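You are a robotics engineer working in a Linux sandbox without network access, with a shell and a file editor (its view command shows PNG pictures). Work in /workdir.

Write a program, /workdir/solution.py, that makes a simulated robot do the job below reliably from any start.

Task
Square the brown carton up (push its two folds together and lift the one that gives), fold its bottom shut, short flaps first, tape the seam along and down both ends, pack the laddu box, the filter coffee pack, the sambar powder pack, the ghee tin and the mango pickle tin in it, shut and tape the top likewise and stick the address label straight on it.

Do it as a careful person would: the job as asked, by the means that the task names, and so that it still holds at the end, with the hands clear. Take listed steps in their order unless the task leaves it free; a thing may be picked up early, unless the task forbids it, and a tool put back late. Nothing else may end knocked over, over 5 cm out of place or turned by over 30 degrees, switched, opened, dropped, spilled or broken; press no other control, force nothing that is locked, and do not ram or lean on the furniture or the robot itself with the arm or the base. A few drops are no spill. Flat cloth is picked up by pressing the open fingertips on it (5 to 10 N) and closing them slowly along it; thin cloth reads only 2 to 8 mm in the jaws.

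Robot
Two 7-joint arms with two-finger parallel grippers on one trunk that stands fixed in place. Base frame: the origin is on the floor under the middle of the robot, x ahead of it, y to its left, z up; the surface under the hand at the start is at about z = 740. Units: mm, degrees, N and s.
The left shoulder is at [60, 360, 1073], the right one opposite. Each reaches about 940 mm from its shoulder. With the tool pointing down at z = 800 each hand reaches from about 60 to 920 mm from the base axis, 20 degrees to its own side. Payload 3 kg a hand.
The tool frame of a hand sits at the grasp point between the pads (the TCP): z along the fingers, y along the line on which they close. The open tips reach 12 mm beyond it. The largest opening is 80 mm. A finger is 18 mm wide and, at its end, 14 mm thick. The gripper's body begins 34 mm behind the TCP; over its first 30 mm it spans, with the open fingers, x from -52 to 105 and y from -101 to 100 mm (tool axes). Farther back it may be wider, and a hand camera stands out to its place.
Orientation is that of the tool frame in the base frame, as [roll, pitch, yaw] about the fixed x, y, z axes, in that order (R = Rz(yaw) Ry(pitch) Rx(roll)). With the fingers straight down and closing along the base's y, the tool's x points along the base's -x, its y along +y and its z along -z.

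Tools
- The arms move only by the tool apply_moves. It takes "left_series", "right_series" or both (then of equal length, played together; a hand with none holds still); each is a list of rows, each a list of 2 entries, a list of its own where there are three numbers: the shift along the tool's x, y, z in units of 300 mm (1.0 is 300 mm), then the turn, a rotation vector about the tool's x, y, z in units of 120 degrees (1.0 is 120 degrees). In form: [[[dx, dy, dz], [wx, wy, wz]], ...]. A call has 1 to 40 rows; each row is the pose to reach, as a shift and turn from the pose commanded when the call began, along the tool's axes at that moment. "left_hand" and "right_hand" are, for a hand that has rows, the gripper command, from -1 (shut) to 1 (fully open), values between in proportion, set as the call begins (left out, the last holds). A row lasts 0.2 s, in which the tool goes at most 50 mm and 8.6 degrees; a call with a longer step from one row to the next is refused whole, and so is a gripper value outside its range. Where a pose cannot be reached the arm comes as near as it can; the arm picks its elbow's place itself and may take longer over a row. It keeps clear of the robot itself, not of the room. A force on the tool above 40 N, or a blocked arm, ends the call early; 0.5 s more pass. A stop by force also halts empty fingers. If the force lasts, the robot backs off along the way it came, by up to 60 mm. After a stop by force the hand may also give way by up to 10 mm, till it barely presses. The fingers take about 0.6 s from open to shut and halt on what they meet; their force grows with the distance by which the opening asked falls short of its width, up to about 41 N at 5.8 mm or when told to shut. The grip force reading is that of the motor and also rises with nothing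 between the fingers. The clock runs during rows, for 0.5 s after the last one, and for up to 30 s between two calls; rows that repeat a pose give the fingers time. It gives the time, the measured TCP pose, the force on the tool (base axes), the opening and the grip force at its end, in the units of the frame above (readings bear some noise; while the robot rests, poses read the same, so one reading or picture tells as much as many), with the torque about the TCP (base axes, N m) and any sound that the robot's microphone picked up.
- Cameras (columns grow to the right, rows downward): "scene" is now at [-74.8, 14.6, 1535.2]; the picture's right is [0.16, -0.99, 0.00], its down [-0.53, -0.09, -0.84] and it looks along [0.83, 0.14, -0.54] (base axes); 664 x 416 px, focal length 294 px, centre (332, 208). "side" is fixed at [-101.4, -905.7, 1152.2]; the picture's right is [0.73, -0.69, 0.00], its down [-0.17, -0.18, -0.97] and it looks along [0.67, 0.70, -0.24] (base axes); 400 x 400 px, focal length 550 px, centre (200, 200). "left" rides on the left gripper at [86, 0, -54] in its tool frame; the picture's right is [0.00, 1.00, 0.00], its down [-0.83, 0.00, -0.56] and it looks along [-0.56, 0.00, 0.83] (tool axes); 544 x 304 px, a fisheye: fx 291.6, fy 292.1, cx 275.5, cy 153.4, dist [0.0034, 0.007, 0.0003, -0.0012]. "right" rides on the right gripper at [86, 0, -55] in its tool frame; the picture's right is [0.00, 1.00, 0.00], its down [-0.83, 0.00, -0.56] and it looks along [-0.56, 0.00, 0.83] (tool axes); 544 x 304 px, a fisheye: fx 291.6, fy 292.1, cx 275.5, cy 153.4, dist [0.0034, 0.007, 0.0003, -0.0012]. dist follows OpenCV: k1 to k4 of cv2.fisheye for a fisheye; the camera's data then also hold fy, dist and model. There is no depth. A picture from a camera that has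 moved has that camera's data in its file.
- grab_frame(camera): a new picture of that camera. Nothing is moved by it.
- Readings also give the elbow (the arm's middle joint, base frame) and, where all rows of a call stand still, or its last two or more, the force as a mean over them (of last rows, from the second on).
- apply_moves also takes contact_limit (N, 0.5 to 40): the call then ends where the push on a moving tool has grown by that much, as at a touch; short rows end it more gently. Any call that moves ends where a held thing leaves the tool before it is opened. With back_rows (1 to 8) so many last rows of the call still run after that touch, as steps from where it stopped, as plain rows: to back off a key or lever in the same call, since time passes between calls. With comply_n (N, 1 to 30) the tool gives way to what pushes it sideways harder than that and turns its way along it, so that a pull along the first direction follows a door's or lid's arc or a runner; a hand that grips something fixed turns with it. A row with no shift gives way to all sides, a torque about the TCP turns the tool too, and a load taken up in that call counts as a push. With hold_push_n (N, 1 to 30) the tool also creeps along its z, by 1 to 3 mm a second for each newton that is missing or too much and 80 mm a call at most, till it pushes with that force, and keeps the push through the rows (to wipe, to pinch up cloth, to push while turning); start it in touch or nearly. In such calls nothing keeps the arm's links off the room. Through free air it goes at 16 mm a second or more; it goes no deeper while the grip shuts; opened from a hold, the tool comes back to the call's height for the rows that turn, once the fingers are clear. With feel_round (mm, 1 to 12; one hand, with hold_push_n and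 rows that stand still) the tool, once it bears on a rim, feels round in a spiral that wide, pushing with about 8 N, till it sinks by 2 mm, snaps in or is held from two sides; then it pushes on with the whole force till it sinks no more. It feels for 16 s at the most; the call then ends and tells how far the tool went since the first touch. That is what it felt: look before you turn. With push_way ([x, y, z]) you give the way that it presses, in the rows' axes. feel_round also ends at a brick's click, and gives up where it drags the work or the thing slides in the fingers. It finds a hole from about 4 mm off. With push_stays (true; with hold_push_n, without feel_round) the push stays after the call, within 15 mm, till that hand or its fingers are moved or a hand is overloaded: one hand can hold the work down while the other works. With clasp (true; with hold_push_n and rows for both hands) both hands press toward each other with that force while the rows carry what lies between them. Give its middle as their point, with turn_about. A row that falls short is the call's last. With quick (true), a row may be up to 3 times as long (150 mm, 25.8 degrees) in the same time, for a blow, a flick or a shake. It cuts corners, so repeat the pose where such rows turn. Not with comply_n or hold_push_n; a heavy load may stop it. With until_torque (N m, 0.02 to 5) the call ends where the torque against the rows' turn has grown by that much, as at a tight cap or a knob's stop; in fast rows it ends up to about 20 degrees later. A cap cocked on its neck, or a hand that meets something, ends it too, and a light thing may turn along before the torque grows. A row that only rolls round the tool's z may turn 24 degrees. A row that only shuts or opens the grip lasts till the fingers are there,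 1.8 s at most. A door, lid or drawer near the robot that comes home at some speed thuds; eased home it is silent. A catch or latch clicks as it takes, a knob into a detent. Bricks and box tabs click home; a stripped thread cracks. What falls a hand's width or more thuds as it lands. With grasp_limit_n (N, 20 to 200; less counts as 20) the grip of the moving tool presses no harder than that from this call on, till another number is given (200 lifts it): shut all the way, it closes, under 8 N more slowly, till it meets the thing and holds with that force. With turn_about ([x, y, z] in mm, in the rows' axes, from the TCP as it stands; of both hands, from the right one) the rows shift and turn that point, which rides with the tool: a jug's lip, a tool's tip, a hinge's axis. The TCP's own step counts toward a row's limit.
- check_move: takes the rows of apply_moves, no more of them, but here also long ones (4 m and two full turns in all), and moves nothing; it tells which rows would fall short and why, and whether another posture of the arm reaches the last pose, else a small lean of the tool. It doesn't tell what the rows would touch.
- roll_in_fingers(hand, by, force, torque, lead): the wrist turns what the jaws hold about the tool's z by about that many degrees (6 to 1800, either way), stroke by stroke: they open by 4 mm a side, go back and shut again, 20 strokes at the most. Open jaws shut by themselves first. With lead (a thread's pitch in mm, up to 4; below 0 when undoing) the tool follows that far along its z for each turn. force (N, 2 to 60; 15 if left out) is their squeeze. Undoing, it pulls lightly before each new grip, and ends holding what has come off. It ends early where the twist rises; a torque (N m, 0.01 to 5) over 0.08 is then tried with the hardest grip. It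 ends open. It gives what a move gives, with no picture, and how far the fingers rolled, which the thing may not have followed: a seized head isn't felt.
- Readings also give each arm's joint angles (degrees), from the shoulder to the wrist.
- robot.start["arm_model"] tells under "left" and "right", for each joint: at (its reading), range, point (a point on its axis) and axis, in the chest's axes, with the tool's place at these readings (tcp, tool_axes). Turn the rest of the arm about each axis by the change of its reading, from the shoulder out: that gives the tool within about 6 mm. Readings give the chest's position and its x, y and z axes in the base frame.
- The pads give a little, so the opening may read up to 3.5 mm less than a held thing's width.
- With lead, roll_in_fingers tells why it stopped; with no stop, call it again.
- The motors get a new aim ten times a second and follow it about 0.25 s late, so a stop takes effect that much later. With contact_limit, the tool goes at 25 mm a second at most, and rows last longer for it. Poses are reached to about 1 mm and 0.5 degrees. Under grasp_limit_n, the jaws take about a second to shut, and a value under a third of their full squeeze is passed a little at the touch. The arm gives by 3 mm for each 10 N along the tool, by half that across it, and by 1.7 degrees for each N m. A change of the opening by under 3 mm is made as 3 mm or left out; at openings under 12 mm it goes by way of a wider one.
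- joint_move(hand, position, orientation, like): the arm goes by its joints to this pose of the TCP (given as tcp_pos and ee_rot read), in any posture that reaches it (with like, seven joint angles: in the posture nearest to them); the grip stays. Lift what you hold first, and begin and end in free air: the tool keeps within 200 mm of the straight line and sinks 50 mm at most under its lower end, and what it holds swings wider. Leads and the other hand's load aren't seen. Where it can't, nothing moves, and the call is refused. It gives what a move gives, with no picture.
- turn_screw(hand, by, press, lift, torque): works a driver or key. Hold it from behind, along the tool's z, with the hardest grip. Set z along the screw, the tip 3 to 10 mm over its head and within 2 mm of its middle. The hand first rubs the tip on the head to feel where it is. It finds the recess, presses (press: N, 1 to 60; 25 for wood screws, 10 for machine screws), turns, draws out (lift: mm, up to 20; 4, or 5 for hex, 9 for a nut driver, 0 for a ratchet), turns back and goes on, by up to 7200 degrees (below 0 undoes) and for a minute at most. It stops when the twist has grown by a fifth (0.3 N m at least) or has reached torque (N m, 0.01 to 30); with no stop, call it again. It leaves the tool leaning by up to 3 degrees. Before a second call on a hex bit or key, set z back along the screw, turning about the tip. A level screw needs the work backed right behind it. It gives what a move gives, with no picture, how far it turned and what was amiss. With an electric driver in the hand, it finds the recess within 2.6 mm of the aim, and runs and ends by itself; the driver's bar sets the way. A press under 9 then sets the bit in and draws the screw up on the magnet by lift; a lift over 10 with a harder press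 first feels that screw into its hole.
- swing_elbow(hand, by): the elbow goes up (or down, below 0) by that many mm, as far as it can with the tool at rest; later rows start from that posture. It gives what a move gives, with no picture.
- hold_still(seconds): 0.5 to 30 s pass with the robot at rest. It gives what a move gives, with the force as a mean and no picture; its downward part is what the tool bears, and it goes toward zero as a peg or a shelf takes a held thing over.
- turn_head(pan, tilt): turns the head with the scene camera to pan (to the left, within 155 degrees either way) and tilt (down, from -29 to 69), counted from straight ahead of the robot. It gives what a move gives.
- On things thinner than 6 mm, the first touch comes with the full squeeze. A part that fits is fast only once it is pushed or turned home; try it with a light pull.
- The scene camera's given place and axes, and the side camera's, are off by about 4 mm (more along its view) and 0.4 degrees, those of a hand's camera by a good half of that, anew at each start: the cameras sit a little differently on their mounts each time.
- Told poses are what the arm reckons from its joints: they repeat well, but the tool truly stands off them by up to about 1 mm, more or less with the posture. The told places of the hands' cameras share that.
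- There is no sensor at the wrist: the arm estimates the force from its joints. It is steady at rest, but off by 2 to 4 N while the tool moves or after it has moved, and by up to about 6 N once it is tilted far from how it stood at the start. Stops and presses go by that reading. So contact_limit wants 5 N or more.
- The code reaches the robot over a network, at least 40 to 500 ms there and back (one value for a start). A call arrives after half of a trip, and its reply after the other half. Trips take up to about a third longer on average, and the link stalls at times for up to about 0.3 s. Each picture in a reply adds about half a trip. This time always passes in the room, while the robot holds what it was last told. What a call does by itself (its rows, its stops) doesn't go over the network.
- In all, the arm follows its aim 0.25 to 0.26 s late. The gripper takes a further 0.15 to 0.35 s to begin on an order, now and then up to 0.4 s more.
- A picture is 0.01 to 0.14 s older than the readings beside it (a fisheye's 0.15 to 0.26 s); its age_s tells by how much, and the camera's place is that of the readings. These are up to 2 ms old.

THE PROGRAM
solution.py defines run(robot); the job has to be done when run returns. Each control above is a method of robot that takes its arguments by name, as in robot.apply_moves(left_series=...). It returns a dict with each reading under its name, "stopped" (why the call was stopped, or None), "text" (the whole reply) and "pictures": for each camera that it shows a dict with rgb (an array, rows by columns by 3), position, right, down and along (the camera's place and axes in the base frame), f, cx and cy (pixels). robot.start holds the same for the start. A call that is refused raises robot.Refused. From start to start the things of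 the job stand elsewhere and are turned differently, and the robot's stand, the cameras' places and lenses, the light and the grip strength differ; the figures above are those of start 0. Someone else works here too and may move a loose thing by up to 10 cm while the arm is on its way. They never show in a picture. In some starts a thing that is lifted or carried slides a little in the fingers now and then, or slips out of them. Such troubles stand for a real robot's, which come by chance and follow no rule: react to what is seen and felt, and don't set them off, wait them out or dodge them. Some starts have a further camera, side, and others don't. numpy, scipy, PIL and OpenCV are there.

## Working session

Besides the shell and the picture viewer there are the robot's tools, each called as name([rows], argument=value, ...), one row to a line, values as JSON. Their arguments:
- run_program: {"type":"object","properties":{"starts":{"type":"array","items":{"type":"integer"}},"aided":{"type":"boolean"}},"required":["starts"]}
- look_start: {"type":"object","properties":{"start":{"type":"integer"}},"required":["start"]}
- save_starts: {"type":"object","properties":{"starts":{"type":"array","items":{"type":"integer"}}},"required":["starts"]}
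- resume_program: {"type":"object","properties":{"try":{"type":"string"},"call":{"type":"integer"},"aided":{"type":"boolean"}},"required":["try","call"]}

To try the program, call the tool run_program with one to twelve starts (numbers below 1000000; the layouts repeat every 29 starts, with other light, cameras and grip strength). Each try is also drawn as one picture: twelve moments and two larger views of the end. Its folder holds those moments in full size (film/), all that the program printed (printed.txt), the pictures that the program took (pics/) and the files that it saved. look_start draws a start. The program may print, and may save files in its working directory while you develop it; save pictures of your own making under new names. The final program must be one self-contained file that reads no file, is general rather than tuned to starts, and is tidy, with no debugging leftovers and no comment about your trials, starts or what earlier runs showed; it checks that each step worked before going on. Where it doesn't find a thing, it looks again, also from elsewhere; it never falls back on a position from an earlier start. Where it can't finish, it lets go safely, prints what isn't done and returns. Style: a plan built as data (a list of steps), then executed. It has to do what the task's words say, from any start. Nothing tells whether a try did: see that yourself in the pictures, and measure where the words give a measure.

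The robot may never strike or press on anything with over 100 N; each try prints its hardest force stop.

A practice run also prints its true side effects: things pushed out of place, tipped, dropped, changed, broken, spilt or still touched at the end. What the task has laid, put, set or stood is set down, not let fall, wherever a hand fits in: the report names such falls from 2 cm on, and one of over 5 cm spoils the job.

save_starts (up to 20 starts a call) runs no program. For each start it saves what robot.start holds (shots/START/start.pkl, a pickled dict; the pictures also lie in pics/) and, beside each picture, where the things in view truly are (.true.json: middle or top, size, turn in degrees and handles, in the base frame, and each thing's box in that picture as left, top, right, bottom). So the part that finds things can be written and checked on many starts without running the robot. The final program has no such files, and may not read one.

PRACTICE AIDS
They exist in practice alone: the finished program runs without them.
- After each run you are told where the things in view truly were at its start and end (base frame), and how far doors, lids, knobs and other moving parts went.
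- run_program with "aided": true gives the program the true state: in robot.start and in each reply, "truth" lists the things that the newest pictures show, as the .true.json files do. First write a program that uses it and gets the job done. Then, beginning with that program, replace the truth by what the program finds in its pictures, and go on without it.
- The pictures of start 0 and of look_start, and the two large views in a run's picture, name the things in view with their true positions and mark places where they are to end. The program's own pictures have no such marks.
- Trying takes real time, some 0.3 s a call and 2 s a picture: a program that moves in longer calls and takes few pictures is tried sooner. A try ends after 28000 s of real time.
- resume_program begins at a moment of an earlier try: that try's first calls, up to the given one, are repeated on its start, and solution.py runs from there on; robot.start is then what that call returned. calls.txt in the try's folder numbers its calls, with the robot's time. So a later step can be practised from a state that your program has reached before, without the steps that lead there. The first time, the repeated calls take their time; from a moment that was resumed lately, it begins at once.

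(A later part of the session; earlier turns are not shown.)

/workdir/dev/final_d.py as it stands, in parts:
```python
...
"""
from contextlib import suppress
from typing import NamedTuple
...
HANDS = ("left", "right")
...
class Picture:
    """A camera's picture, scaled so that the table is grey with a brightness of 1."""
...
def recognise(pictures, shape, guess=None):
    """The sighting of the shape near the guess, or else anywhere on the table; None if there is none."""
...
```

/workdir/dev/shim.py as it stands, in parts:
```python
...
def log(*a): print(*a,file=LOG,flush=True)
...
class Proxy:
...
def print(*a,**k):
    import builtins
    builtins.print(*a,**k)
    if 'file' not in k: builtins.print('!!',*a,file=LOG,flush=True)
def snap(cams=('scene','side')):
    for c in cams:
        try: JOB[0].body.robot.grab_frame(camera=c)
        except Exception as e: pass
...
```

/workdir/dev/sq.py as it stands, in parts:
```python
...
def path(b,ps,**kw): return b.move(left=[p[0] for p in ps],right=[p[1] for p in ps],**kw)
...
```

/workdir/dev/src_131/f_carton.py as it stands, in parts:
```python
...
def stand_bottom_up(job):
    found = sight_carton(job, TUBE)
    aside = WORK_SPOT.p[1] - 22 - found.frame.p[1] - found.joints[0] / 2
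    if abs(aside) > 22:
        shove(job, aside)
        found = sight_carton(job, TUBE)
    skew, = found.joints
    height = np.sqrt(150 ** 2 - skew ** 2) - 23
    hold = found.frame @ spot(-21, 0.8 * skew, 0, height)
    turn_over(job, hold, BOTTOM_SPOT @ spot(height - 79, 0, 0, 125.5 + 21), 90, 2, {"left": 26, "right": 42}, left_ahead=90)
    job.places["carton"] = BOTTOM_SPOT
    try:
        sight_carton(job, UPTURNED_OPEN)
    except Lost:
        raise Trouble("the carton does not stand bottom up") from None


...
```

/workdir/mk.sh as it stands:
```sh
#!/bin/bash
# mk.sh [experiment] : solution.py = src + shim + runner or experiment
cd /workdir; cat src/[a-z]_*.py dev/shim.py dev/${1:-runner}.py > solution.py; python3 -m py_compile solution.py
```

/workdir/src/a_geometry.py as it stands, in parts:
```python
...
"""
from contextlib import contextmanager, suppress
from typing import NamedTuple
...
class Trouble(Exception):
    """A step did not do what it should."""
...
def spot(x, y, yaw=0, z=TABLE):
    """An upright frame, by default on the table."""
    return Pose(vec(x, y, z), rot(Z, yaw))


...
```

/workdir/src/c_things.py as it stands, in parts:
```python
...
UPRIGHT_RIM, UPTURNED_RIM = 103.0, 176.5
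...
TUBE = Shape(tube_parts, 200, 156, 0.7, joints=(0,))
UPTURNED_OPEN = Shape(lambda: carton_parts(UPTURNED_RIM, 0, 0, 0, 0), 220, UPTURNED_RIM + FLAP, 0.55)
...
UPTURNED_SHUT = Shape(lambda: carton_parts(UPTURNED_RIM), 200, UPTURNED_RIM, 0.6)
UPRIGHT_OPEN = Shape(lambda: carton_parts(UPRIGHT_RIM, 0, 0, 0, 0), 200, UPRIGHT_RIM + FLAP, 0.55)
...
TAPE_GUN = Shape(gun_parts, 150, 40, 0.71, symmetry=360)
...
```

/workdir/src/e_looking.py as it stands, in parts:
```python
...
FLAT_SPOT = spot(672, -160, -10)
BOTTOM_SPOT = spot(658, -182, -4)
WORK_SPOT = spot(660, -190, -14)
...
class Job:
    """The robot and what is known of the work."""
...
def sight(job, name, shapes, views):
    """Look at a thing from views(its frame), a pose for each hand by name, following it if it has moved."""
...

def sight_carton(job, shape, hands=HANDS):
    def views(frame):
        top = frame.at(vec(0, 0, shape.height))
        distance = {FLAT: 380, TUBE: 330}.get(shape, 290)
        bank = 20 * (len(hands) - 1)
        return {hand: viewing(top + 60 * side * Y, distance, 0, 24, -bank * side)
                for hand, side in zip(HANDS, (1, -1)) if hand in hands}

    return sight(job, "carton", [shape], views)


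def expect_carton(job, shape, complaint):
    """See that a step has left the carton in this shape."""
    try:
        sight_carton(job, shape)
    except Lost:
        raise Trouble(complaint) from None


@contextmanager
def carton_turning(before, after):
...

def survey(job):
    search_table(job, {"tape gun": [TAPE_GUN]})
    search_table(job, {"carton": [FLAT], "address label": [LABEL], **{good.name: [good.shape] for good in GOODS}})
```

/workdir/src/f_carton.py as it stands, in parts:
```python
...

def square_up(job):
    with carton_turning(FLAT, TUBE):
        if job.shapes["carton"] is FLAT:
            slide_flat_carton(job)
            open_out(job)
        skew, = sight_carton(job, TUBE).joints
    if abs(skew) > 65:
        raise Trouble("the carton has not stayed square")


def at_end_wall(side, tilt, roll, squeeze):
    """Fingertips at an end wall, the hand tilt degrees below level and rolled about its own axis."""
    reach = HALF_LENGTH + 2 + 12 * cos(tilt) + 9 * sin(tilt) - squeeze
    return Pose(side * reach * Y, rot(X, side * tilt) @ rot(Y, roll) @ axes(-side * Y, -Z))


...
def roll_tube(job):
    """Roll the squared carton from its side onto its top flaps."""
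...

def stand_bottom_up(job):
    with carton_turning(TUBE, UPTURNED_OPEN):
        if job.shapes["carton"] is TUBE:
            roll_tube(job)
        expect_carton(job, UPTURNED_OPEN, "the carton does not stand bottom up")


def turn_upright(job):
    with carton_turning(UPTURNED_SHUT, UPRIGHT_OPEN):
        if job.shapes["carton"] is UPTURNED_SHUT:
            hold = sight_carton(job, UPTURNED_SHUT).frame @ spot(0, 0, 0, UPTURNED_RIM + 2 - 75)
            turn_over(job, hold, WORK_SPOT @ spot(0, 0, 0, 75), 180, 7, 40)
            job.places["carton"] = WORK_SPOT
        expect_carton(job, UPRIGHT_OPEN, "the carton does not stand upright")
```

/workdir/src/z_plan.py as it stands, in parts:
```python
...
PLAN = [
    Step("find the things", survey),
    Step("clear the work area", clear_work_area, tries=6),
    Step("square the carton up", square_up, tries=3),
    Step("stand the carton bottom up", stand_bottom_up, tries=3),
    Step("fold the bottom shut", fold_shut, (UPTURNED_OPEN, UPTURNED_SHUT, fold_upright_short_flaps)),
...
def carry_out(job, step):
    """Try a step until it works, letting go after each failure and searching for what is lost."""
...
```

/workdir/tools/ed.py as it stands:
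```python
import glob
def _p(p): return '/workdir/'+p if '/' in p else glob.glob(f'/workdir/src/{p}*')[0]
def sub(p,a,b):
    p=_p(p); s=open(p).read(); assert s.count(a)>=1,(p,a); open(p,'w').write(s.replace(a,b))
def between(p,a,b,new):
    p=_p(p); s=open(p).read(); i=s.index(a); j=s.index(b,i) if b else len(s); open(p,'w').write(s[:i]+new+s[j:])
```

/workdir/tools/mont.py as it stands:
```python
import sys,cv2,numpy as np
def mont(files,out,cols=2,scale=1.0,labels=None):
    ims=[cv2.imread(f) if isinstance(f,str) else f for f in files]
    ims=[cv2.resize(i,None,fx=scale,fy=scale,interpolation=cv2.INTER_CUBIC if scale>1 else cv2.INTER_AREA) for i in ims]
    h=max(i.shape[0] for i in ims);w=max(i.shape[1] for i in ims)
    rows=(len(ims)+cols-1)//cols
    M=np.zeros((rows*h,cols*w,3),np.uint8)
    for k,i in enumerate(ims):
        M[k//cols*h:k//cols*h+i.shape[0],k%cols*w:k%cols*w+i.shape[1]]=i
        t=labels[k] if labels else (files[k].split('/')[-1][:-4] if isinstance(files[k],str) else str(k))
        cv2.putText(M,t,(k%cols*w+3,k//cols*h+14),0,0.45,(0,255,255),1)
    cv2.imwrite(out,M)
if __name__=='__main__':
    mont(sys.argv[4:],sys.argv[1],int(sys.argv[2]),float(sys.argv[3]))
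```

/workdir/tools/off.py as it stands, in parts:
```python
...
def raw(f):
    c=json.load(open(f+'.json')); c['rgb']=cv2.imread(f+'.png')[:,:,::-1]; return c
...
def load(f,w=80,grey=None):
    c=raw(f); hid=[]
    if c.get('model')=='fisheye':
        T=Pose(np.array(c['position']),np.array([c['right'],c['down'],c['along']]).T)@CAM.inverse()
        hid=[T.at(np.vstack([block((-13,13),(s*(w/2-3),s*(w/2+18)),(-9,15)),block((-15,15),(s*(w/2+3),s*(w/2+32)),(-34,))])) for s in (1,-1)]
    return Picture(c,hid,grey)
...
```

```bash
cd /workdir; cat > /tmp/t.py <<'E'
exec(open('/workdir/tools/off.py').read())
from multiprocessing import Pool
cv2.setNumThreads(1)
def one(R):
    fs=[f[:-5] for f in sorted(glob.glob(R+'/pics/*_[lr]*.json'))]; cs=[json.load(open(f+'.json')) for f in fs]
    last=None
    for i in range(2,len(fs)-6):
        a,b=cs[i],cs[i+1]
        if fs[i].endswith('left') and fs[i+1].endswith('right') and abs(a['along'][2]+.5)<.04 and abs(b['along'][2]+.5)<.04 and a['along'][1]<-.7 and b['along'][1]>.7 and a['position'][2]>940: last=i
    if last is None: return None
    try:
        grey={f.split('_')[-1]:Picture(raw(f)).grey for f in fs[2:4]}
        out=[]
        for j,g in ((last+2,BOTTOM_SPOT),(last+4,WORK_SPOT)):
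            ps=[load(f,40,grey[f.split('_')[-1]]) for f in fs[j:j+2]]
            out+=[(lambda f: f.match if f else 0)(recognise(ps,s,g)) for s in (UPTURNED_SHUT,UPRIGHT_OPEN)]
        return R.split('/')[-1],out
    except Exception as e: return None
Rs=[R for R in sorted(glob.glob('/workdir/runs/*')) if int(R.split('/')[-1][:3])>=100 and not os.path.exists(R+'/log.txt')]
res=[r for r in Pool(4).map(one,Rs) if r]
A=np.array([r[1] for r in res]); np.set_printoptions(precision=3)
print(len(A)); print('min',A.min(0)); print('max',A.max(0)); print('mean',A.mean(0),'sd',A.std(0))
for n,o in res:
    if o[0]<0.88 or o[3]>0.78 or o[3]<0.66: print(n,np.array(o))
E
nproc; timeout 560 python3 /tmp/t.py
```

```text
2
63
min [0.884 0.871 0.701 0.713]
max [0.949 0.95  0.801 0.814]
mean [0.916 0.913 0.745 0.755] sd [0.014 0.015 0.019 0.02 ]
132_start1396 [0.949 0.937 0.784 0.796]
139_start2034 [0.928 0.941 0.774 0.793]
145_start2043 [0.936 0.938 0.801 0.814]
159_start2092 [0.948 0.95  0.769 0.786]
160_start2101 [0.92  0.917 0.778 0.79 ]
```

```bash
cd /workdir; python3 - <<'E'
exec(open('tools/ed.py').read())
between('e_','def expect_carton','@contextmanager','')
sub('f_','''        expect_carton(job, UPTURNED_OPEN, "the carton does not stand bottom up")''','''        sight_carton(job, UPTURNED_OPEN)''')
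between('f_','def turn_upright','','''def is_bottom_up(job):
    """The outline is the same both ways up, but the dark of the open top makes for a poorer match."""
    return sight_carton(job, UPTURNED_SHUT).match > 0.84


def turn_upright(job):
    if is_bottom_up(job):
        hold = job.places["carton"] @ spot(0, 0, 0, UPTURNED_RIM + 2 - 75)
        turn_over(job, hold, WORK_SPOT @ spot(0, 0, 0, 75), 180, 7, 40)
        job.places["carton"] = WORK_SPOT
        if is_bottom_up(job):
            raise Trouble("the carton has not turned over")
''')
E
cat > dev/exp2100.py <<'E'
def raw_(f):
    c=json.load(open(f+'.json')); c['rgb']=cv2.imread(f+'.png')[:,:,::-1]; return c
def run(robot):
    global turn_over
    job=Job(Proxy(robot)); JOB[0]=job; body=job.body
    R='/workdir/runs/160_start2100/pics/'
    body.grey.update(right=Picture(raw_(R+'005_right')).grey,left=Picture(raw_(R+'004_left')).grey)
    gun=recognise([Picture(raw_(R+'005_right'))],TAPE_GUN).frame
    job.places.update({'carton':FLAT_SPOT @ spot(-21, -35, 0, 0),'tape gun':gun,'address label':spot(891,-285,-5)}); job.shapes.update({'carton':TUBE,'tape gun':TAPE_GUN})
    _t=turn_over; cuts=list(CFG['cuts'])
    def turn_over(job,*a,**k):
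        cut=cuts.pop(0) if cuts else 0; n=[0]; _m=body.move
        def move(*a,**k):
            r=_m(*a,**k); n[0]+=1
            if n[0]==cut: raise Trouble('injected')
            return r
        body.move=move
        try: _t(job,*a,**k)
        finally: del body.move
    for s in PLAN[3:8]:
        log('===',s.name); ok=carry_out(job,s); log('RESULT',ok)
        if not ok: break
    snap()
E
echo '{"cuts":[2,6,2,6]}' > dev/cfg.json; ./mk.sh exp2100
```

```text
(no output)
```

resume_program(try="160_start2100", call=54, aided=true)

```text
start 2100: the program ran to its end; ended at 183 s after 51 calls; force stops 0; side effects: none; picture: runs/167_start2100/film.png
truly, at the start (base frame, mm): brown carton middle [729.0, -115.0, 742.0], turned -104.0 degrees; laddu box middle [624.0, 279.0, 757.0], turned -32.0 degrees; brown carton inside top [686.0, -104.0, 818.0], turned -104.0 degrees; filter coffee pack middle [612.0, 155.0, 758.0], turned -26.0 degrees; sambar powder pack middle [771.0, 253.0, 755.0], turned -9.0 degrees; ghee tin middle [762.0, 81.0, 760.0], turned -83.0 degrees; mango pickle tin middle [854.0, 137.0, 760.0], turned -76.0 degrees; address label middle [891.0, -285.0, 815.0], turned -95.0 degrees; brown carton back bottom flap middle [606.0, -239.0, 751.0], turned to 0.0 degrees (shut 90.0, open 0.0); brown carton right bottom flap middle [601.0, -274.0, 744.0], turned to -0.0 degrees (shut 90.0, open 0.0); brown carton back wall middle [692.0, -260.0, 751.0], turned to 178.0 degrees (shut 90.0, open 0.0); brown carton front bottom flap middle [643.0, -93.0, 742.0], turned to 0.0 degrees (shut 90.0, open 0.0); brown carton left bottom flap middle [655.0, -60.0, 748.0], turned to 0.0 degrees (shut 90.0, open 0.0); brown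 carton left wall middle [737.0, -81.0, 748.0], turned to 2.0 degrees (shut 90.0, open 0.0); brown carton back top flap middle [779.0, -282.0, 751.0], turned to 0.0 degrees (shut 90.0, open 0.0); brown carton front top flap middle [815.0, -136.0, 742.0], turned to 0.0 degrees (shut 90.0, open 0.0)
truly, at the end (base frame, mm): brown carton middle [582.0, -167.0, 866.0], turned -94.0 degrees; laddu box middle [624.0, 279.0, 757.0], turned -32.0 degrees; brown carton inside top [659.0, -172.0, 911.0], turned -94.0 degrees; filter coffee pack middle [612.0, 155.0, 758.0], turned -26.0 degrees; sambar powder pack middle [771.0, 253.0, 755.0], turned -9.0 degrees; ghee tin middle [753.0, 95.0, 760.0], turned -82.0 degrees; mango pickle tin middle [854.0, 137.0, 760.0], turned -76.0 degrees; address label middle [891.0, -285.0, 815.0], turned -95.0 degrees; brown carton right bottom flap middle [651.0, -282.0, 951.0], turned to 1.5 degrees (shut 90.0, open 0.0); brown carton front bottom flap middle [582.0, -167.0, 955.0], turned to 0.0 degrees (shut 90.0, open 0.0); brown carton left bottom flap middle [666.0, -60.0, 951.0], turned to 0.4 degrees (shut 90.0, open 0.0); brown carton back bottom flap middle [735.0, -176.0, 955.0], turned to 0.5 degrees (shut 90.0, open 0.0); brown carton right wall middle [651.0, -283.0, 866.0], turned to 90.3 degrees (shut 90.0, open 0.0); brown carton left wall middle [667.0, -60.0, 866.0], turned to 90.3 degrees (shut 90.0, open 0.0); brown carton back wall middle [735.0, -176.0, 866.0], turned to 89.7 degrees (shut 90.0, open 0.0); brown carton right top flap middle [651.0, -283.0, 782.0], turned to 0.0 degrees (shut 90.0, open 0.0)
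truly, parts that move: brown carton back bottom flap turns from 90 (shut) to 0 (open) degrees: 0 at the start, 0 to 0.5 on the way, 0.5 at the end; brown carton right bottom flap turns from 90 (shut) to 0 (open) degrees: -0 at the start, -0.1 to 1.5 on the way, 1.5 at the end; brown carton back wall turns from 90 (shut) to 0 (open) degrees: 178 at the start, 88.1 to 178 on the way, 89.7 at the end; brown carton front bottom flap turns from 90 (shut) to 0 (open) degrees: 0 at the start, 0 to 0 on the way, 0 at the end; brown carton left bottom flap turns from 90 (shut) to 0 (open) degrees: 0 at the start, 0 to 0.4 on the way, 0.4 at the end; brown carton left wall turns from 90 (shut) to 0 (open) degrees: 2 at the start, 2 to 91.9 on the way, 90.3 at the end; brown carton back top flap turns from 90 (shut) to 0 (open) degrees: 0 at the start, -0.4 to 0 on the way, -0.4 at the end; brown carton front top flap turns from 90 (shut) to 0 (open) degrees: 0 at the start, 0 to 0 on the way, 0 at the end
Trouble in 'stand the carton bottom up': injected
Trouble in 'stand the carton bottom up': injected
Trouble in 'stand the carton bottom up': the carton is not to be seen at its place
```

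```bash
cd /workdir; cp dev/final_d.py solution.py; awk '/=== fold the bottom/{s=1} /=== turn the carton/{s=0} /=== spread/{s=1} (!s || /RESULT|===|!!/)' runs/167_*/log.txt | grep -v " J[lr] " | cut -c1-170
```

```text
=== stand the carton bottom up
#1 L[591,-49,1120] R[591,-332,1120] | C[650,-215,742]-10 lw=87 
   see TUBE [645,-215] -9.6 [-11] m0.97 s1.00 err[-4.7 -1.2] 0.4 
#4 L[647,-83,867] w26.1 R[600,-359,866] w41.9 | C[650,-215,742]-10 lw=87 
#5 L[648,-96,867] e[5,9,0]/0 F[2,19,2] R[603,-344,867] e[-1,-9,0]/1 F[-2,-17,5] | C[651,-221,742]-10 lw=88 
!! Trouble in 'stand the carton bottom up': injected
#6 L[648,-97,865] e[5,9,-2]/0 F[2,19,-1] w38.6 (rF[-2,-16,4]) | C[651,-221,742]-10  
#7 L[654,-57,868] | C[651,-211,742]-10 lw=88 
#8 L[655,-56,1050] | C[651,-211,742]-10 lw=88 
#9 R[603,-334,867] w56.1 | C[651,-211,742]-10 lw=88 
#10 R[596,-373,868] | C[651,-211,742]-10 lw=87 
#11 R[596,-374,1050] | C[651,-211,742]-10 lw=87 
#16 L[600,130,1150] w79.9 R[600,-340,1150] w79.9 | C[651,-211,742]-10 lw=87 
#19 L[592,-72,1120] R[592,-355,1120] | C[651,-211,742]-10 lw=87 
   see TUBE [647,-212] -10.2 [-11] m0.97 s1.00 err[-3.5 -2. ] -0.2 
#22 L[650,-79,866] w26.1 R[601,-355,867] w41.9 | C[651,-211,742]-10 lw=87 
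#23 L[650,-94,866] e[5,9,0]/0 F[2,20,3] R[604,-341,867] e[0,-9,0]/1 F[-2,-16,3] | C[652,-216,742]-11 lw=87 
#24 L[671,-65,946] e[3,9,-2]/0 F[2,18,-4] R[653,-316,947] e[1,-10,-1]/1 F[-1,-16,1] | C[687,-188,822]-5 lw=88 
#25 L[672,-65,946] e[4,9,-2]/0 F[2,17,-3] R[652,-315,948] e[0,-9,0]/1 F[-1,-13,3] | C[538,-182,921]-5t89  
#26 L[717,-60,894] e[3,9,-2]/0 F[3,17,-4] R[697,-311,897] e[0,-9,0]/1 F[-1,-14,4] | C[583,-178,869]-5t89  
#27 L[718,-61,892] e[4,8,6]/1 F[3,16,8] R[698,-312,890] e[0,-10,4]/1 F[-2,-15,13] | C[584,-179,866]-5 lw=92 
!! Trouble in 'stand the carton bottom up': injected
#28 L[718,-60,890] e[5,9,4]/1 F[3,17,8] w38.6 (rF[-2,-15,12]) | C[583,-178,866]-5  
#29 L[720,-21,893] | C[582,-167,866]-4  
#30 L[721,-21,1050] | C[582,-167,866]-4  
#31 R[698,-301,885] w56.1 | C[582,-167,866]-4  
#32 R[695,-341,886] | C[582,-167,866]-4  
#33 R[695,-341,1050] | C[582,-167,866]-4  
#38 L[600,130,1150] w79.9 R[600,-340,1150] w79.9 | C[582,-167,866]-4  
#41 L[756,80,1120] R[782,-232,1121] | C[582,-167,866]-4  
   see TUBE NONE [('[397,715]', 0.0, np.float64(0.0)), ('[1534,23]', 0.0, np.float64(0.0))]
!! Trouble in 'stand the carton bottom up': the carton is not to be seen at its place
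#44 L[756,80,1120] w79.9 | C[582,-167,866]-4  
#45 L[756,80,1120] | C[582,-167,866]-4  
#46 R[781,-232,1121] w79.9 | C[582,-167,866]-4  
#47 R[782,-232,1121] | C[582,-167,866]-4  
RESULT False
```

```bash
cd /workdir; python3 - <<'E'
exec(open('tools/ed.py').read())
sub('a_','from contextlib import contextmanager, suppress','from contextlib import suppress')
between('e_','@contextmanager','def survey','')
sub('e_','def sight_carton(job, shape, hands=HANDS):','def sight_carton(job, shape, hands=HANDS, other_shapes=()):')
sub('e_','return sight(job, "carton", [shape], views)','return sight(job, "carton", [shape, *other_shapes], views)')
old=open('dev/src_159/f_carton.py').read()
between('f_','def square_up','def at_end_wall',old[old.index('def square_up'):old.index('def at_end_wall')])
between('f_','def stand_bottom_up','def is_bottom_up','''def stand_bottom_up(job):
    """After a mishap the carton may stand already."""
    sight_carton(job, UPTURNED_OPEN, other_shapes=[TUBE])
    if job.shapes["carton"] is TUBE:
        roll_tube(job)
        sight_carton(job, UPTURNED_OPEN)


''')
sub('z_','stand_bottom_up, tries=3),','stand_bottom_up, tries=4),')
E
diff -r dev/src_159 src; echo '{"cuts":[2,6,2,6]}' > dev/cfg.json; ./mk.sh exp2100
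```

```text
diff -r dev/src_159/e_looking.py src/e_looking.py
79c79
< def sight_carton(job, shape, hands=HANDS):
---
> def sight_carton(job, shape, hands=HANDS, other_shapes=()):
87,96c87
<     return sight(job, "carton", [shape], views)
< 
< 
< def expect_carton(job, place, shape, complaint):
<     """See that a step has left the carton in this shape at about this place."""
<     job.places["carton"] = place
<     try:
<         sight_carton(job, shape)
<     except Lost:
<         raise Trouble(complaint) from None
---
>     return sight(job, "carton", [shape, *other_shapes], views)
diff -r dev/src_159/f_carton.py src/f_carton.py
123a124
>     It rolls over the work spot, where its flaps swing clear of the label's feeder.
134,136c135,137
<     aloft = landing.level(TABLE + 208)
<     carry((hold.moved(z=25), tilt, 0, squeeze), (aloft, tilt, 0, squeeze), mm=10, deg=3)
<     carry(*[(aloft, tilt, roll, squeeze) for roll in range(45, angle + 1, 45)], mm=15)
---
>     pivot = Pose(WORK_SPOT.p, landing.R).level(TABLE + 208)
>     carry((hold.moved(z=25), tilt, 0, squeeze), (pivot, tilt, 0, squeeze), mm=10, deg=3)
>     carry(*[(pivot, tilt, roll, squeeze) for roll in range(45, angle + 1, 45)], mm=15)
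144c145,146
< def stand_bottom_up(job):
---
> def roll_tube(job):
>     """Roll the squared carton from its side onto its top flaps."""
155c157,170
<     expect_carton(job, BOTTOM_SPOT, UPTURNED_OPEN, "the carton does not stand bottom up")
---
>     job.places["carton"] = BOTTOM_SPOT
> 
> 
> def stand_bottom_up(job):
>     """After a mishap the carton may stand already."""
>     sight_carton(job, UPTURNED_OPEN, other_shapes=[TUBE])
>     if job.shapes["carton"] is TUBE:
>         roll_tube(job)
>         sight_carton(job, UPTURNED_OPEN)
> 
> 
> def is_bottom_up(job):
>     """The outline is the same both ways up, but the dark of the open top makes for a poorer match."""
>     return sight_carton(job, UPTURNED_SHUT).match > 0.84
159,161c174,179
<     hold = sight_carton(job, UPTURNED_SHUT).frame @ spot(0, 0, 0, UPTURNED_RIM + 2 - 75)
<     turn_over(job, hold, WORK_SPOT @ spot(0, 0, 0, 75), 180, 7, 40)
<     expect_carton(job, WORK_SPOT, UPRIGHT_OPEN, "the carton does not stand upright")
---
>     if is_bottom_up(job):
>         hold = job.places["carton"] @ spot(0, 0, 0, UPTURNED_RIM + 2 - 75)
>         turn_over(job, hold, WORK_SPOT @ spot(0, 0, 0, 75), 180, 7, 40)
>         job.places["carton"] = WORK_SPOT
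>         if is_bottom_up(job):
>             raise Trouble("the carton has not turned over")
diff -r dev/src_159/j_label.py src/j_label.py
33,34c33,34
<     body.move(right=label @ under_label(18, 8, 16), jaws=16, mm=3)
<     held = under_label(23, 12, 0)
---
>     body.move(right=label @ under_label(19, 11, 16), jaws=16, mm=3)
>     held = under_label(25, 16, 0)
diff -r dev/src_159/z_plan.py src/z_plan.py
16c16
<     Step("stand the carton bottom up", stand_bottom_up),
---
>     Step("stand the carton bottom up", stand_bottom_up, tries=4),
19c19
<     Step("turn the carton upright", turn_upright),
---
>     Step("turn the carton upright", turn_upright, tries=3),
```

resume_program(try="160_start2100", call=54, aided=true)

```text
start 2100: the program ran to its end; ended at 485 s after 176 calls; force stops 0; side effects: none; picture: runs/168_start2100/film.png
truly, at the start (base frame, mm): brown carton middle [729.0, -115.0, 742.0], turned -104.0 degrees; laddu box middle [624.0, 279.0, 757.0], turned -32.0 degrees; brown carton inside top [686.0, -104.0, 818.0], turned -104.0 degrees; filter coffee pack middle [612.0, 155.0, 758.0], turned -26.0 degrees; sambar powder pack middle [771.0, 253.0, 755.0], turned -9.0 degrees; ghee tin middle [762.0, 81.0, 760.0], turned -83.0 degrees; mango pickle tin middle [854.0, 137.0, 760.0], turned -76.0 degrees; address label middle [891.0, -285.0, 815.0], turned -95.0 degrees; brown carton back bottom flap middle [606.0, -239.0, 751.0], turned to 0.0 degrees (shut 90.0, open 0.0); brown carton right bottom flap middle [601.0, -274.0, 744.0], turned to -0.0 degrees (shut 90.0, open 0.0); brown carton back wall middle [692.0, -260.0, 751.0], turned to 178.0 degrees (shut 90.0, open 0.0); brown carton front bottom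 flap middle [643.0, -93.0, 742.0], turned to 0.0 degrees (shut 90.0, open 0.0); brown carton left bottom flap middle [655.0, -60.0, 748.0], turned to 0.0 degrees (shut 90.0, open 0.0); brown carton left wall middle [737.0, -81.0, 748.0], turned to 2.0 degrees (shut 90.0, open 0.0); brown carton back top flap middle [779.0, -282.0, 751.0], turned to 0.0 degrees (shut 90.0, open 0.0); brown carton front top flap middle [815.0, -136.0, 742.0], turned to 0.0 degrees (shut 90.0, open 0.0)
truly, at the end (base frame, mm): brown carton middle [779.0, -136.0, 792.0], turned -75.0 degrees; laddu box middle [624.0, 279.0, 757.0], turned -32.0 degrees; brown carton inside top [705.0, -156.0, 748.0], turned -75.0 degrees; filter coffee pack middle [612.0, 155.0, 758.0], turned -26.0 degrees; sambar powder pack middle [771.0, 253.0, 755.0], turned -9.0 degrees; ghee tin middle [753.0, 95.0, 760.0], turned -82.0 degrees; mango pickle tin middle [854.0, 137.0, 760.0], turned -76.0 degrees; address label middle [891.0, -285.0, 815.0], turned -95.0 degrees; brown carton left top flap middle [667.0, -21.0, 863.0], turned to -51.3 degrees (shut 90.0, open 0.0); brown carton right top flap middle [743.0, -294.0, 863.0], turned to -51.6 degrees (shut 90.0, open 0.0); brown carton back top flap middle [606.0, -185.0, 871.0], turned to -43.4 degrees (shut 90.0, open 0.0); brown carton front top flap middle [790.0, -133.0, 880.0], turned to -16.6 degrees (shut 90.0, open 0.0); brown carton left wall middle [676.0, -49.0, 792.0], turned to 89.3 degrees (shut 90.0, open 0.0); brown carton right wall middle [735.0, -265.0, 792.0], turned to 89.3 degrees (shut 90.0, open 0.0); brown carton back wall middle [631.0, -178.0, 792.0], turned to 90.7 degrees (shut 90.0, open 0.0); brown carton left bottom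 flap middle [686.0, -86.0, 746.0], turned to 89.9 degrees (shut 90.0, open 0.0)
truly, parts that move: brown carton back bottom flap turns from 90 (shut) to 0 (open) degrees: 0 at the start, 0 to 90.3 on the way, 90.2 at the end; brown carton right bottom flap turns from 90 (shut) to 0 (open) degrees: -0 at the start, -0.1 to 136.3 on the way, 89.9 at the end; brown carton back wall turns from 90 (shut) to 0 (open) degrees: 178 at the start, 89 to 178 on the way, 90.7 at the end; brown carton front bottom flap turns from 90 (shut) to 0 (open) degrees: 0 at the start, 0 to 90.3 on the way, 90.2 at the end; brown carton left bottom flap turns from 90 (shut) to 0 (open) degrees: 0 at the start, 0 to 139.1 on the way, 89.9 at the end; brown carton left wall turns from 90 (shut) to 0 (open) degrees: 2 at the start, 2 to 91 on the way, 89.3 at the end; brown carton back top flap turns from 90 (shut) to 0 (open) degrees: 0 at the start, -76.6 to 2.8 on the way, -43.4 at the end; brown carton front top flap turns from 90 (shut) to 0 (open) degrees: 0 at the start, -29.7 to 4 on the way, -16.6 at the end
Trouble in 'stand the carton bottom up': injected
Trouble in 'stand the carton bottom up': injected
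Trouble in 'turn the carton upright': injected
Trouble in 'turn the carton upright': injected
```

```bash
cd /workdir; cp dev/final_d.py solution.py; awk '/=== fold the bottom/{s=1} /=== turn the carton/{s=0} /=== spread/{s=1} ((!s && /see|F\[/) || /RESULT|===|!!/)' runs/168_*/log.txt | grep -v " J[lr] " | cut -c1-170
```

```text
=== stand the carton bottom up
   see UPTURNED_OPEN NONE [('[589,-241]', 0.37, np.float64(0.82)), ('[591,-244]', 0.38, np.float64(0.82))]
   see TUBE [646,-218] -9.9 [-9] m0.98 s0.99 err[-3.8 -3.3] 0.1 MOVED 27
   see TUBE [645,-215] -9.7 [-12] m0.97 s1.00 err[-4.6 -1. ] 0.3 
#8 L[647,-97,866] e[5,9,0]/0 F[1,18,2] R[603,-345,867] e[0,-9,0]/0 F[-2,-16,3] | C[651,-221,742]-10 lw=88 
!! Trouble in 'stand the carton bottom up': injected
#9 L[648,-97,865] e[5,9,-1]/0 F[2,19,0] w38.6 (rF[-2,-17,4]) | C[651,-221,743]-10t1  
#12 R[603,-335,867] F[3,1,3] w56.1 | C[651,-211,742]-10 lw=88 
   see UPTURNED_OPEN NONE [('[589,-244]', 0.28, np.float64(0.83)), ('[627,-227]', 0.3, np.float64(0.97))]
   see TUBE [647,-212] -9.8 [-10] m0.98 s0.99 err[-3.6 -1.9] 0.2 
   see TUBE [647,-212] -9.7 [-12] m0.97 s1.00 err[-3.6 -1.2] 0.3 
#24 L[649,-94,867] e[4,9,0]/0 F[1,17,2] R[605,-342,866] e[0,-10,-1]/0 F[-1,-16,3] | C[652,-217,742]-10 lw=88 
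#25 L[672,-64,946] e[4,9,-2]/0 F[1,16,-4] R[652,-316,947] e[0,-9,-1]/1 F[0,-16,2] | C[686,-188,822]-5t1 lw=88 
#26 L[672,-64,946] e[4,10,-2]/1 F[2,18,-4] R[652,-315,948] e[0,-9,0]/1 F[0,-13,2] | C[538,-181,921]-5  
#27 L[717,-60,893] e[3,9,-3]/1 F[2,17,-4] R[697,-311,896] e[0,-9,0]/1 F[0,-14,3] | C[583,-177,869]-5  
#28 L[718,-62,891] e[4,8,6]/1 F[1,16,11] R[698,-313,890] e[1,-11,4]/1 F[2,-16,13] q[-11,49,-5,94,84,98,-54] | C[584,-179,866]-5  
!! Trouble in 'stand the carton bottom up': injected
#29 L[718,-61,890] e[4,8,4]/0 F[5,17,7] w38.0 (rF[-1,-15,11]) | C[582,-178,866]-4  
   see UPTURNED_OPEN [653,-172] -4.0  m0.71 s1.00 err[-4.7 -2.6] -1.0 MOVED 40
   see TUBE NONE [('[916,-116]', 0.18, np.float64(0.81)), ('[690,-165]', 0.44, np.float64(1.0))]
   see UPTURNED_OPEN [652,-171] -3.7  m0.73 s1.00 err[-6.2 -1.2] -0.7 
   see TUBE NONE [('[273,425]', 0.0, np.float64(0.0)), ('[685,-174]', 0.46, np.float64(1.0))]
RESULT True
=== fold the bottom shut
RESULT True
=== tape the bottom
RESULT True
=== turn the carton upright
   see UPTURNED_SHUT [652,-178] -4.2  m0.94 s1.00 err[-5.6 -3.5] -0.2 
#125 L[663,-52,844] e[3,9,0]/0 F[2,16,1] R[644,-305,843] e[1,-9,0]/0 F[0,-14,1] | C[583,-173,866]-4  
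!! Trouble in 'turn the carton upright': injected
#126 L[664,-52,844] e[4,9,0]/0 F[3,16,-1] w52.8 (rF[0,-14,2]) | C[581,-173,866]-3  
   see UPTURNED_SHUT [651,-170] -3.5  m0.94 s1.00 err[-6.5 -3.4] -0.5 
#138 L[661,-44,843] e[3,10,0]/0 F[-1,17,0] R[645,-296,844] e[1,-9,0]/0 F[0,-14,2] | C[582,-165,866]-3  
#139 L[692,-67,948] e[4,10,0]/0 F[3,18,-2] R[630,-312,947] e[-1,-8,-1]/1 F[-2,-13,1] | C[593,-172,971]-14  
#140 L[692,-66,948] e[4,10,0]/0 F[4,17,-1] R[631,-312,948] e[-1,-8,0]/0 F[-2,-14,2] | C[731,-206,921]-15  
#141 L[692,-67,824] e[4,10,-1]/0 F[5,16,-2] R[630,-312,825] e[-1,-8,0]/0 F[-3,-13,2] | C[731,-207,798]-15  
#142 L[693,-67,820] e[5,9,6]/0 F[3,17,10] q[6,71,22,66,70,71,48] R[631,-312,818] e[-1,-9,4]/1 F[-5,-15,14] | C[731,-207,792]-15  
!! Trouble in 'turn the carton upright': injected
#143 L[694,-67,819] e[5,10,5]/0 F[6,17,8] w52.1 q[6,71,22,66,70,70,48] (rF[-4,-13,13]) | C[731,-205,792]-14  
   see UPTURNED_SHUT [652,-182] -14.8  m0.75 s1.00 err[-157.7   -6.9] 0.2 
RESULT True
=== spread the top flaps
RESULT True
```

```bash
cd /workdir; awk '/#14[3-9] /{s=1} s' runs/168_*/log.txt | cut -c1-250; sed -n 130,148p src/g_flaps.py; python3 tools/mont.py v/a.png 3 0.9 $(ls runs/168_*/p*.png | tail -6)
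```

```text
#143 L[694,-67,819] e[5,10,5]/0 F[6,17,8] w52.1 q[6,71,22,66,70,70,48] (rF[-4,-13,13]) | C[731,-205,792]-14  
#144 L[702,-29,826] | C[732,-196,792]-15  
#145 L[702,-29,1050] | C[732,-196,792]-15  
#146 R[631,-303,814] w54.1 | C[732,-196,792]-15  
#147 R[621,-341,820] | C[732,-196,792]-15  
#148 R[621,-341,1050] | C[732,-196,792]-15  
#149 Jl [18,5,5,101,0,74,24] 
#150 Jr [-7,-4,9,111,1,73,2] 
#151 L[612,-42,1107] R[613,-299,1107] | C[732,-196,792]-15  
   see UPTURNED_SHUT [652,-182] -14.8  m0.75 s1.00 err[-157.7   -6.9] 0.2 
RESULT True
=== spread the top flaps
#154 L[614,-53,1107] R[613,-311,1108] | C[732,-196,792]-15  
   see UPRIGHT_OPEN [653,-181] -14.5  m0.78 s1.00 err[-3.6 -6.2] 0.5 
#157 L[686,-53,972] w79.9 R[619,-310,972] w79.9 | C[732,-196,792]-15  
#158 L[686,-53,891] R[619,-309,892] | C[732,-196,792]-15  
#159 L[707,28,826] R[598,-391,827] F[1,2,5] | C[730,-201,792]-15 ltf=-105 rtf=-103 
#160 L[700,0,1014] R[605,-362,1013] | C[730,-201,792]-15 ltf=-52 rtf=-52 
#161 L[632,-21,1013] w0.7 g0 R[691,-315,1013] w0.0 g24 | C[730,-201,792]-15 ltf=-52 rtf=-52 
#162 L[599,-166,996] w0.7 g0 R[706,-196,996] w0.0 g24 | C[730,-201,792]-15 ltf=-52 rtf=-52 
#163 L[599,-165,919] e[0,0,4]/1 F[1,0,6] R[706,-196,916] | C[730,-201,792]-15 ltf=-52 rtf=-52 
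#164 L[520,-145,847] R[786,-218,849] e[1,-1,3]/1 F[-1,-2,7] | C[780,-132,792]15 btf=-77 ftf=-30 rtf=-84 
#165 L[553,-154,1033] R[751,-208,1033] | C[779,-136,792]15 btf=-43 ftf=-17 ltf=-51 rtf=-52 
#166 L[600,130,1151] w79.9 R[719,-330,1080] w79.9 | C[779,-136,792]15 btf=-43 ftf=-17 ltf=-51 rtf=-52 
#167 Jr [-2,-4,4,111,0,73,2] 
#168 Jl [19,5,4,101,0,75,23] 
#169 L[615,-52,1072] R[614,-310,1073] | C[779,-136,792]15 btf=-43 ftf=-17 ltf=-51 rtf=-52 
   see UPRIGHT_SPREAD [699,-160] 15.2 [42,56,49,55] m0.79 s0.99 err[-6.7 -2.6] 0.2 MOVED 51
#172 L[660,-32,1073] R[660,-290,1073] | C[779,-136,792]15 btf=-43 ftf=-17 ltf=-51 rtf=-52 
   see UPRIGHT_SPREAD [698,-160] 15.2 [41,65,49,54] m0.81 s0.99 err[-7.1 -2.3] 0.2 
RESULT True
def spreading_short(spread, out, gap=0):
    pair = []
    for side in (1, -1):
        along, normal = vec(0, side * sin(spread), cos(spread)), vec(0, -side * cos(spread), sin(spread))
        point = vec(0, side * HALF_LENGTH, -4) + out * along + (2 + gap) * normal
        pair.append(touching(rot(X, -side * 15) @ DOWN, -side * 47, point, normal))
    return pair


def spreading_long(spread, out, gap=0):
    pair = []
    for side in (-1, 1):
        along, normal = vec(side * sin(spread), 0, cos(spread)), vec(-side * cos(spread), 0, sin(spread))
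        turn = rot(X, side * 20) @ rot(Y, side * 10) @ axes(-Z, side * X)
        point = vec(side * HALF_WIDTH, 0, 0) + out * along + (2 + gap + 7 * abs(turn[:, 1] @ normal)) * normal
        pair.append(touching(turn, 0, point, normal))
    return pair
```

View /workdir/v/a.png

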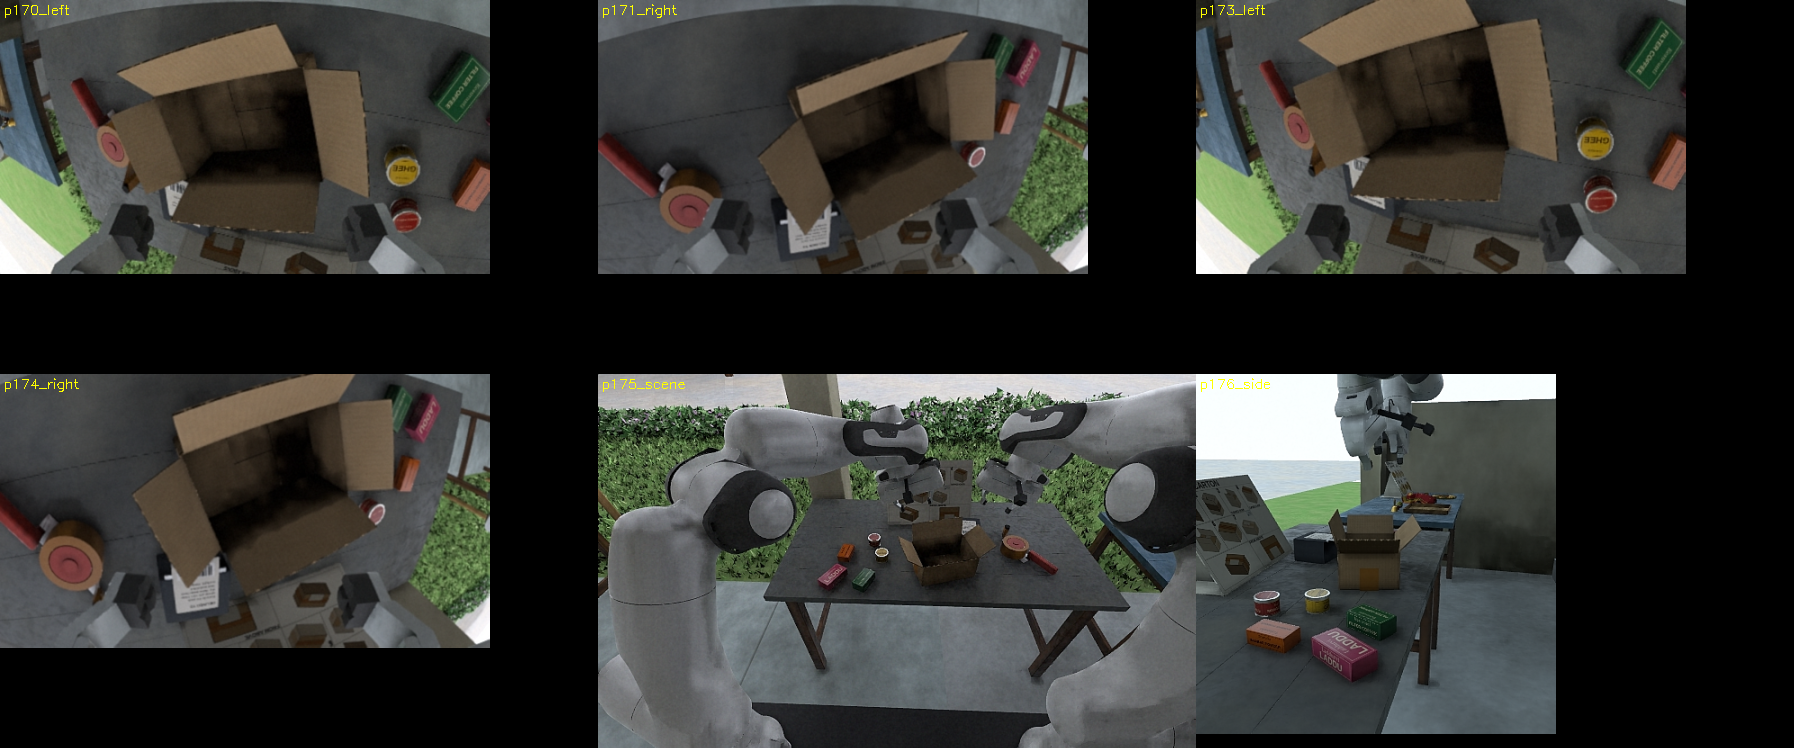

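```bash
cd /workdir; for f in $(grep -l "=== spread the top" runs/*/log.txt | tail -22); do echo -n "$(basename $(dirname $f)) "; awk '/=== spread the top/{s=1;next} /===/{s=0} s' $f | grep -v " J[lr] " | awk '/see UPRIGHT_OPEN/{e=$0; sub(/.*err/,"err",e); n=0} /^#/{n++; if(n==7||n==8) o=o " || " $0} END{print e, o}' | sed 's/#[0-9]* //g' | cut -c1-270; done
```

```text
114_start116 err[ 0.4 -0.9] -0.1   || L[606,-176,920] e[1,0,4]/1 F[-1,0,7] R[714,-207,919] e[0,0,3]/1 F[3,-2,6] | C[734,-209,792]-14 ltf=-52 rtf=-52  || L[528,-156,850] e[2,0,3]/0 F[2,-1,6] R[792,-225,849] e[-1,1,3]/0 F[-3,1,6] | C[735,-207,792]-14 btf=-101 ftf=-102 
114_start117 err[-1.1 -0.6] -0.1   || L[609,-172,920] e[1,0,4]/1 F[-1,-2,8] R[715,-205,918] F[-1,1,5] | C[737,-206,792]-16 ltf=-51 lw=88 rtf=-52  || L[531,-151,850] e[2,0,3]/1 F[2,-2,6] R[793,-225,849] F[-5,1,7] | C[738,-204,792]-15 btf=-101 ftf=-101 lw=88 
114_start123 err[ 0.5 -4.4] 0.5   || L[608,-178,920] e[0,0,4]/1 F[0,-3,6] R[716,-209,918] F[1,-2,5] | C[736,-211,792]-15 ltf=-52 rtf=-52  || L[532,-158,850] e[3,0,4]/0 F[2,-2,5] R[795,-229,848] F[-3,-1,6] | C[737,-209,792]-14 btf=-100 ftf=-102 
114_start124 err[ 0.5 -2.2] 0.1   || L[610,-175,919] e[1,0,3]/1 F[0,1,7] R[716,-207,919] e[0,0,3]/1 F[2,0,7] | C[736,-211,792]-16 ltf=-52 rtf=-52  || L[533,-155,849] e[3,0,3]/1 F[3,0,5] R[794,-227,849] e[-1,1,3]/0 F[-2,0,7] | C[737,-210,792]-15 btf=-101 ftf=-101 
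114_start125 err[ 1.3 -2.7] 0.4   || L[608,-175,919] e[0,0,3]/1 F[1,0,4] R[715,-207,919] e[0,0,4]/1 F[1,1,4] | C[734,-209,792]-16 ltf=-51 rtf=-52  || L[530,-155,850] e[2,0,4]/0 F[2,-2,7] R[793,-226,848] F[-5,2,6] | C[735,-207,792]-15 btf=-100 ftf=-102 
114_start129 err[-0.2 -4.7] 0.2   || L[610,-175,919] e[0,0,3]/0 F[0,-1,7] R[717,-207,919] e[0,0,3]/1 F[0,0,5] | C[738,-209,792]-16 ltf=-51 lw=88 rtf=-52  || L[533,-155,850] e[2,0,4]/0 F[3,0,5] R[796,-227,849] F[0,1,5] | C[739,-208,792]-15 btf=-100 ftf=-101 lw=88 
114_start150 err[-0.5 -1.5] 0.6   || L[606,-173,919] e[0,1,3]/1 F[0,0,6] R[714,-205,919] e[1,0,3]/1 F[2,-1,3] | C[734,-208,792]-15 ltf=-52 rtf=-52  || L[529,-154,850] e[2,0,4]/0 F[3,0,6] R[792,-224,849] F[-2,0,4] | C[734,-207,792]-14 btf=-100 ftf=-101 
114_start178 err[-0.5 -6. ] 0.6   || L[604,-178,919] e[0,0,4]/1 F[1,-1,6] R[712,-210,919] e[1,0,3]/1 F[1,0,4] | C[732,-213,792]-15 ltf=-52 rtf=-52  || L[527,-157,850] e[2,1,4]/0 F[3,-2,4] R[790,-229,849] e[0,1,3]/0 F[-3,1,6] | C[733,-211,792]-15 btf=-101 ftf=-100 
131_start203 err[ 3.  -2.8] 0.2   || L[612,-176,919] e[0,0,3]/1 F[-2,-1,6] R[719,-207,919] e[0,0,3]/1 F[-1,-2,4] | C[737,-209,792]-16 ltf=-52 rtf=-52  || L[536,-155,850] e[2,0,4]/0 F[2,-1,6] R[798,-227,848] F[-4,1,6] | C[739,-206,792]-15 btf=-101 ftf=-102 
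131_start205 err[1.1 0.2] -0.3   || L[611,-174,920] e[0,0,4]/1 F[-2,0,8] R[719,-205,919] e[1,0,3]/1 F[4,3,4] | C[738,-207,792]-14 ltf=-53 rtf=-53  || L[534,-154,850] e[2,0,4]/0 F[2,1,6] R[797,-224,849] F[1,2,4] | C[739,-206,792]-14 btf=-101 ftf=-101 
131_start206 err[-0.3 -4.4] 0.0   || L[607,-175,919] e[0,0,4]/1 F[0,-1,6] R[714,-206,918] e[0,1,3]/1 F[1,0,4] | C[735,-210,792]-16 ltf=-52 lw=88 rtf=-52  || L[529,-154,849] e[1,0,3]/0 F[5,-2,4] R[792,-227,849] e[0,1,3]/0 F[0,2,6] | C[735,-209,792]-15 btf=-101 ftf=-101 lw=88 
131_start207 err[ 0.8 -4.9] 1.7   || L[606,-176,920] e[1,0,4]/1 F[-1,1,4] R[713,-207,919] e[0,0,3]/1 F[0,0,6] | C[733,-211,792]-16 ltf=-52 lw=88 rtf=-52  || L[528,-156,850] e[2,0,3]/0 F[3,-1,5] R[792,-226,849] F[0,0,5] | C[734,-209,792]-15 btf=-101 ftf=-101 lw=88 
131_start208 err[-1.2 -2.7] 0.3   || L[605,-174,919] F[-1,-2,4] R[713,-205,919] e[1,0,3]/1 F[2,-2,5] | C[734,-209,792]-16 ltf=-51 lw=88 rtf=-52  || L[528,-153,850] e[2,0,3]/0 F[2,-3,6] R[791,-225,848] F[-2,-1,6] | C[734,-207,792]-15 btf=-100 ftf=-101 lw=88 
131_start209 err[-0.8 -1.8] 0.5   || L[606,-174,920] e[0,0,4]/1 F[1,0,7] R[713,-205,918] | C[735,-209,792]-15 ltf=-51 rtf=-52  || L[529,-153,850] e[2,0,3]/0 F[3,-2,6] R[791,-224,848] F[-3,1,5] | C[735,-208,792]-15 btf=-100 ftf=-101 
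131_start210 err[-1.9 -1.7] -0.4   || L[604,-176,918] R[712,-207,918] F[-1,-2,6] | C[734,-211,792]-14 ltf=-51 rtf=-52  || L[527,-155,849] e[2,0,3]/0 F[4,-2,2] R[790,-226,849] F[-5,1,7] | C[734,-210,792]-14 btf=-99 ftf=-101 
131_start213 err[-1.5 -1.8] 0.1   || L[604,-179,920] e[0,0,4]/1 F[-1,1,5] R[713,-207,919] e[1,0,3]/1 F[2,1,6] | C[734,-212,792]-13 ltf=-52 rtf=-52  || L[527,-160,850] e[2,0,4]/0 F[2,0,4] R[791,-225,848] F[-2,2,6] | C[734,-211,792]-12 btf=-100 ftf=-104 
131_start215 err[-0.7 -2.1] 0.5   || L[605,-174,920] e[0,0,4]/1 F[1,1,5] R[713,-206,918] F[1,1,6] | C[733,-209,792]-15 ltf=-53 rtf=-53  || L[527,-154,850] e[2,0,4]/0 F[3,2,5] R[791,-225,849] e[0,1,3]/0 F[-2,2,7] | C[735,-207,792]-14 btf=-100 ftf=-101 
131_start216 err[ 0.2 -6. ] 0.5   || L[607,-177,919] e[0,0,3]/1 F[0,1,4] R[714,-208,919] e[0,0,3]/1 F[0,-1,4] | C[735,-213,792]-16 ltf=-52 rtf=-53  || L[530,-157,850] e[2,0,3]/1 F[3,-1,6] R[793,-228,848] F[-3,2,4] | C[735,-211,792]-15 btf=-101 ftf=-102 
137_start203 err[ 3.  -2.8] 0.5   || L[612,-176,919] e[0,0,4]/1 F[-1,-1,7] R[720,-207,919] e[0,0,4]/1 F[-1,-1,6] | C[737,-209,792]-15 ltf=-52 rtf=-53  || L[535,-155,850] e[2,0,4]/0 F[2,0,6] R[798,-226,848] F[-4,-1,4] | C[739,-207,792]-15 btf=-101 ftf=-102 
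137_start207 err[ 0.2 -3.5] 1.0   || L[606,-176,920] e[0,0,4]/1 F[0,-1,8] R[714,-207,919] e[0,0,3]/1 F[2,0,6] | C[734,-209,792]-15 ltf=-52 rtf=-52  || L[529,-156,849] e[2,0,3]/1 F[4,1,5] R[792,-225,849] | C[735,-207,792]-14 btf=-102 ftf=-101 
137_start216 err[ 0.7 -6.2] 0.6   || L[607,-178,919] e[1,0,3]/1 R[714,-209,919] e[1,0,3]/1 F[1,-1,7] | C[734,-212,792]-15 ltf=-52 rtf=-52  || L[529,-157,849] e[2,0,3]/0 F[1,2,4] R[792,-228,849] F[-4,-1,5] | C[735,-210,792]-15 btf=-101 ftf=-102 
168_start2100 err[-3.6 -6.2] 0.5   || L[599,-165,919] e[0,0,4]/1 F[1,0,6] R[706,-196,916] | C[730,-201,792]-15 ltf=-52 rtf=-52  || L[520,-145,847] R[786,-218,849] e[1,-1,3]/1 F[-1,-2,7] | C[780,-132,792]15 btf=-77 ftf=-30 rtf=-84 
```

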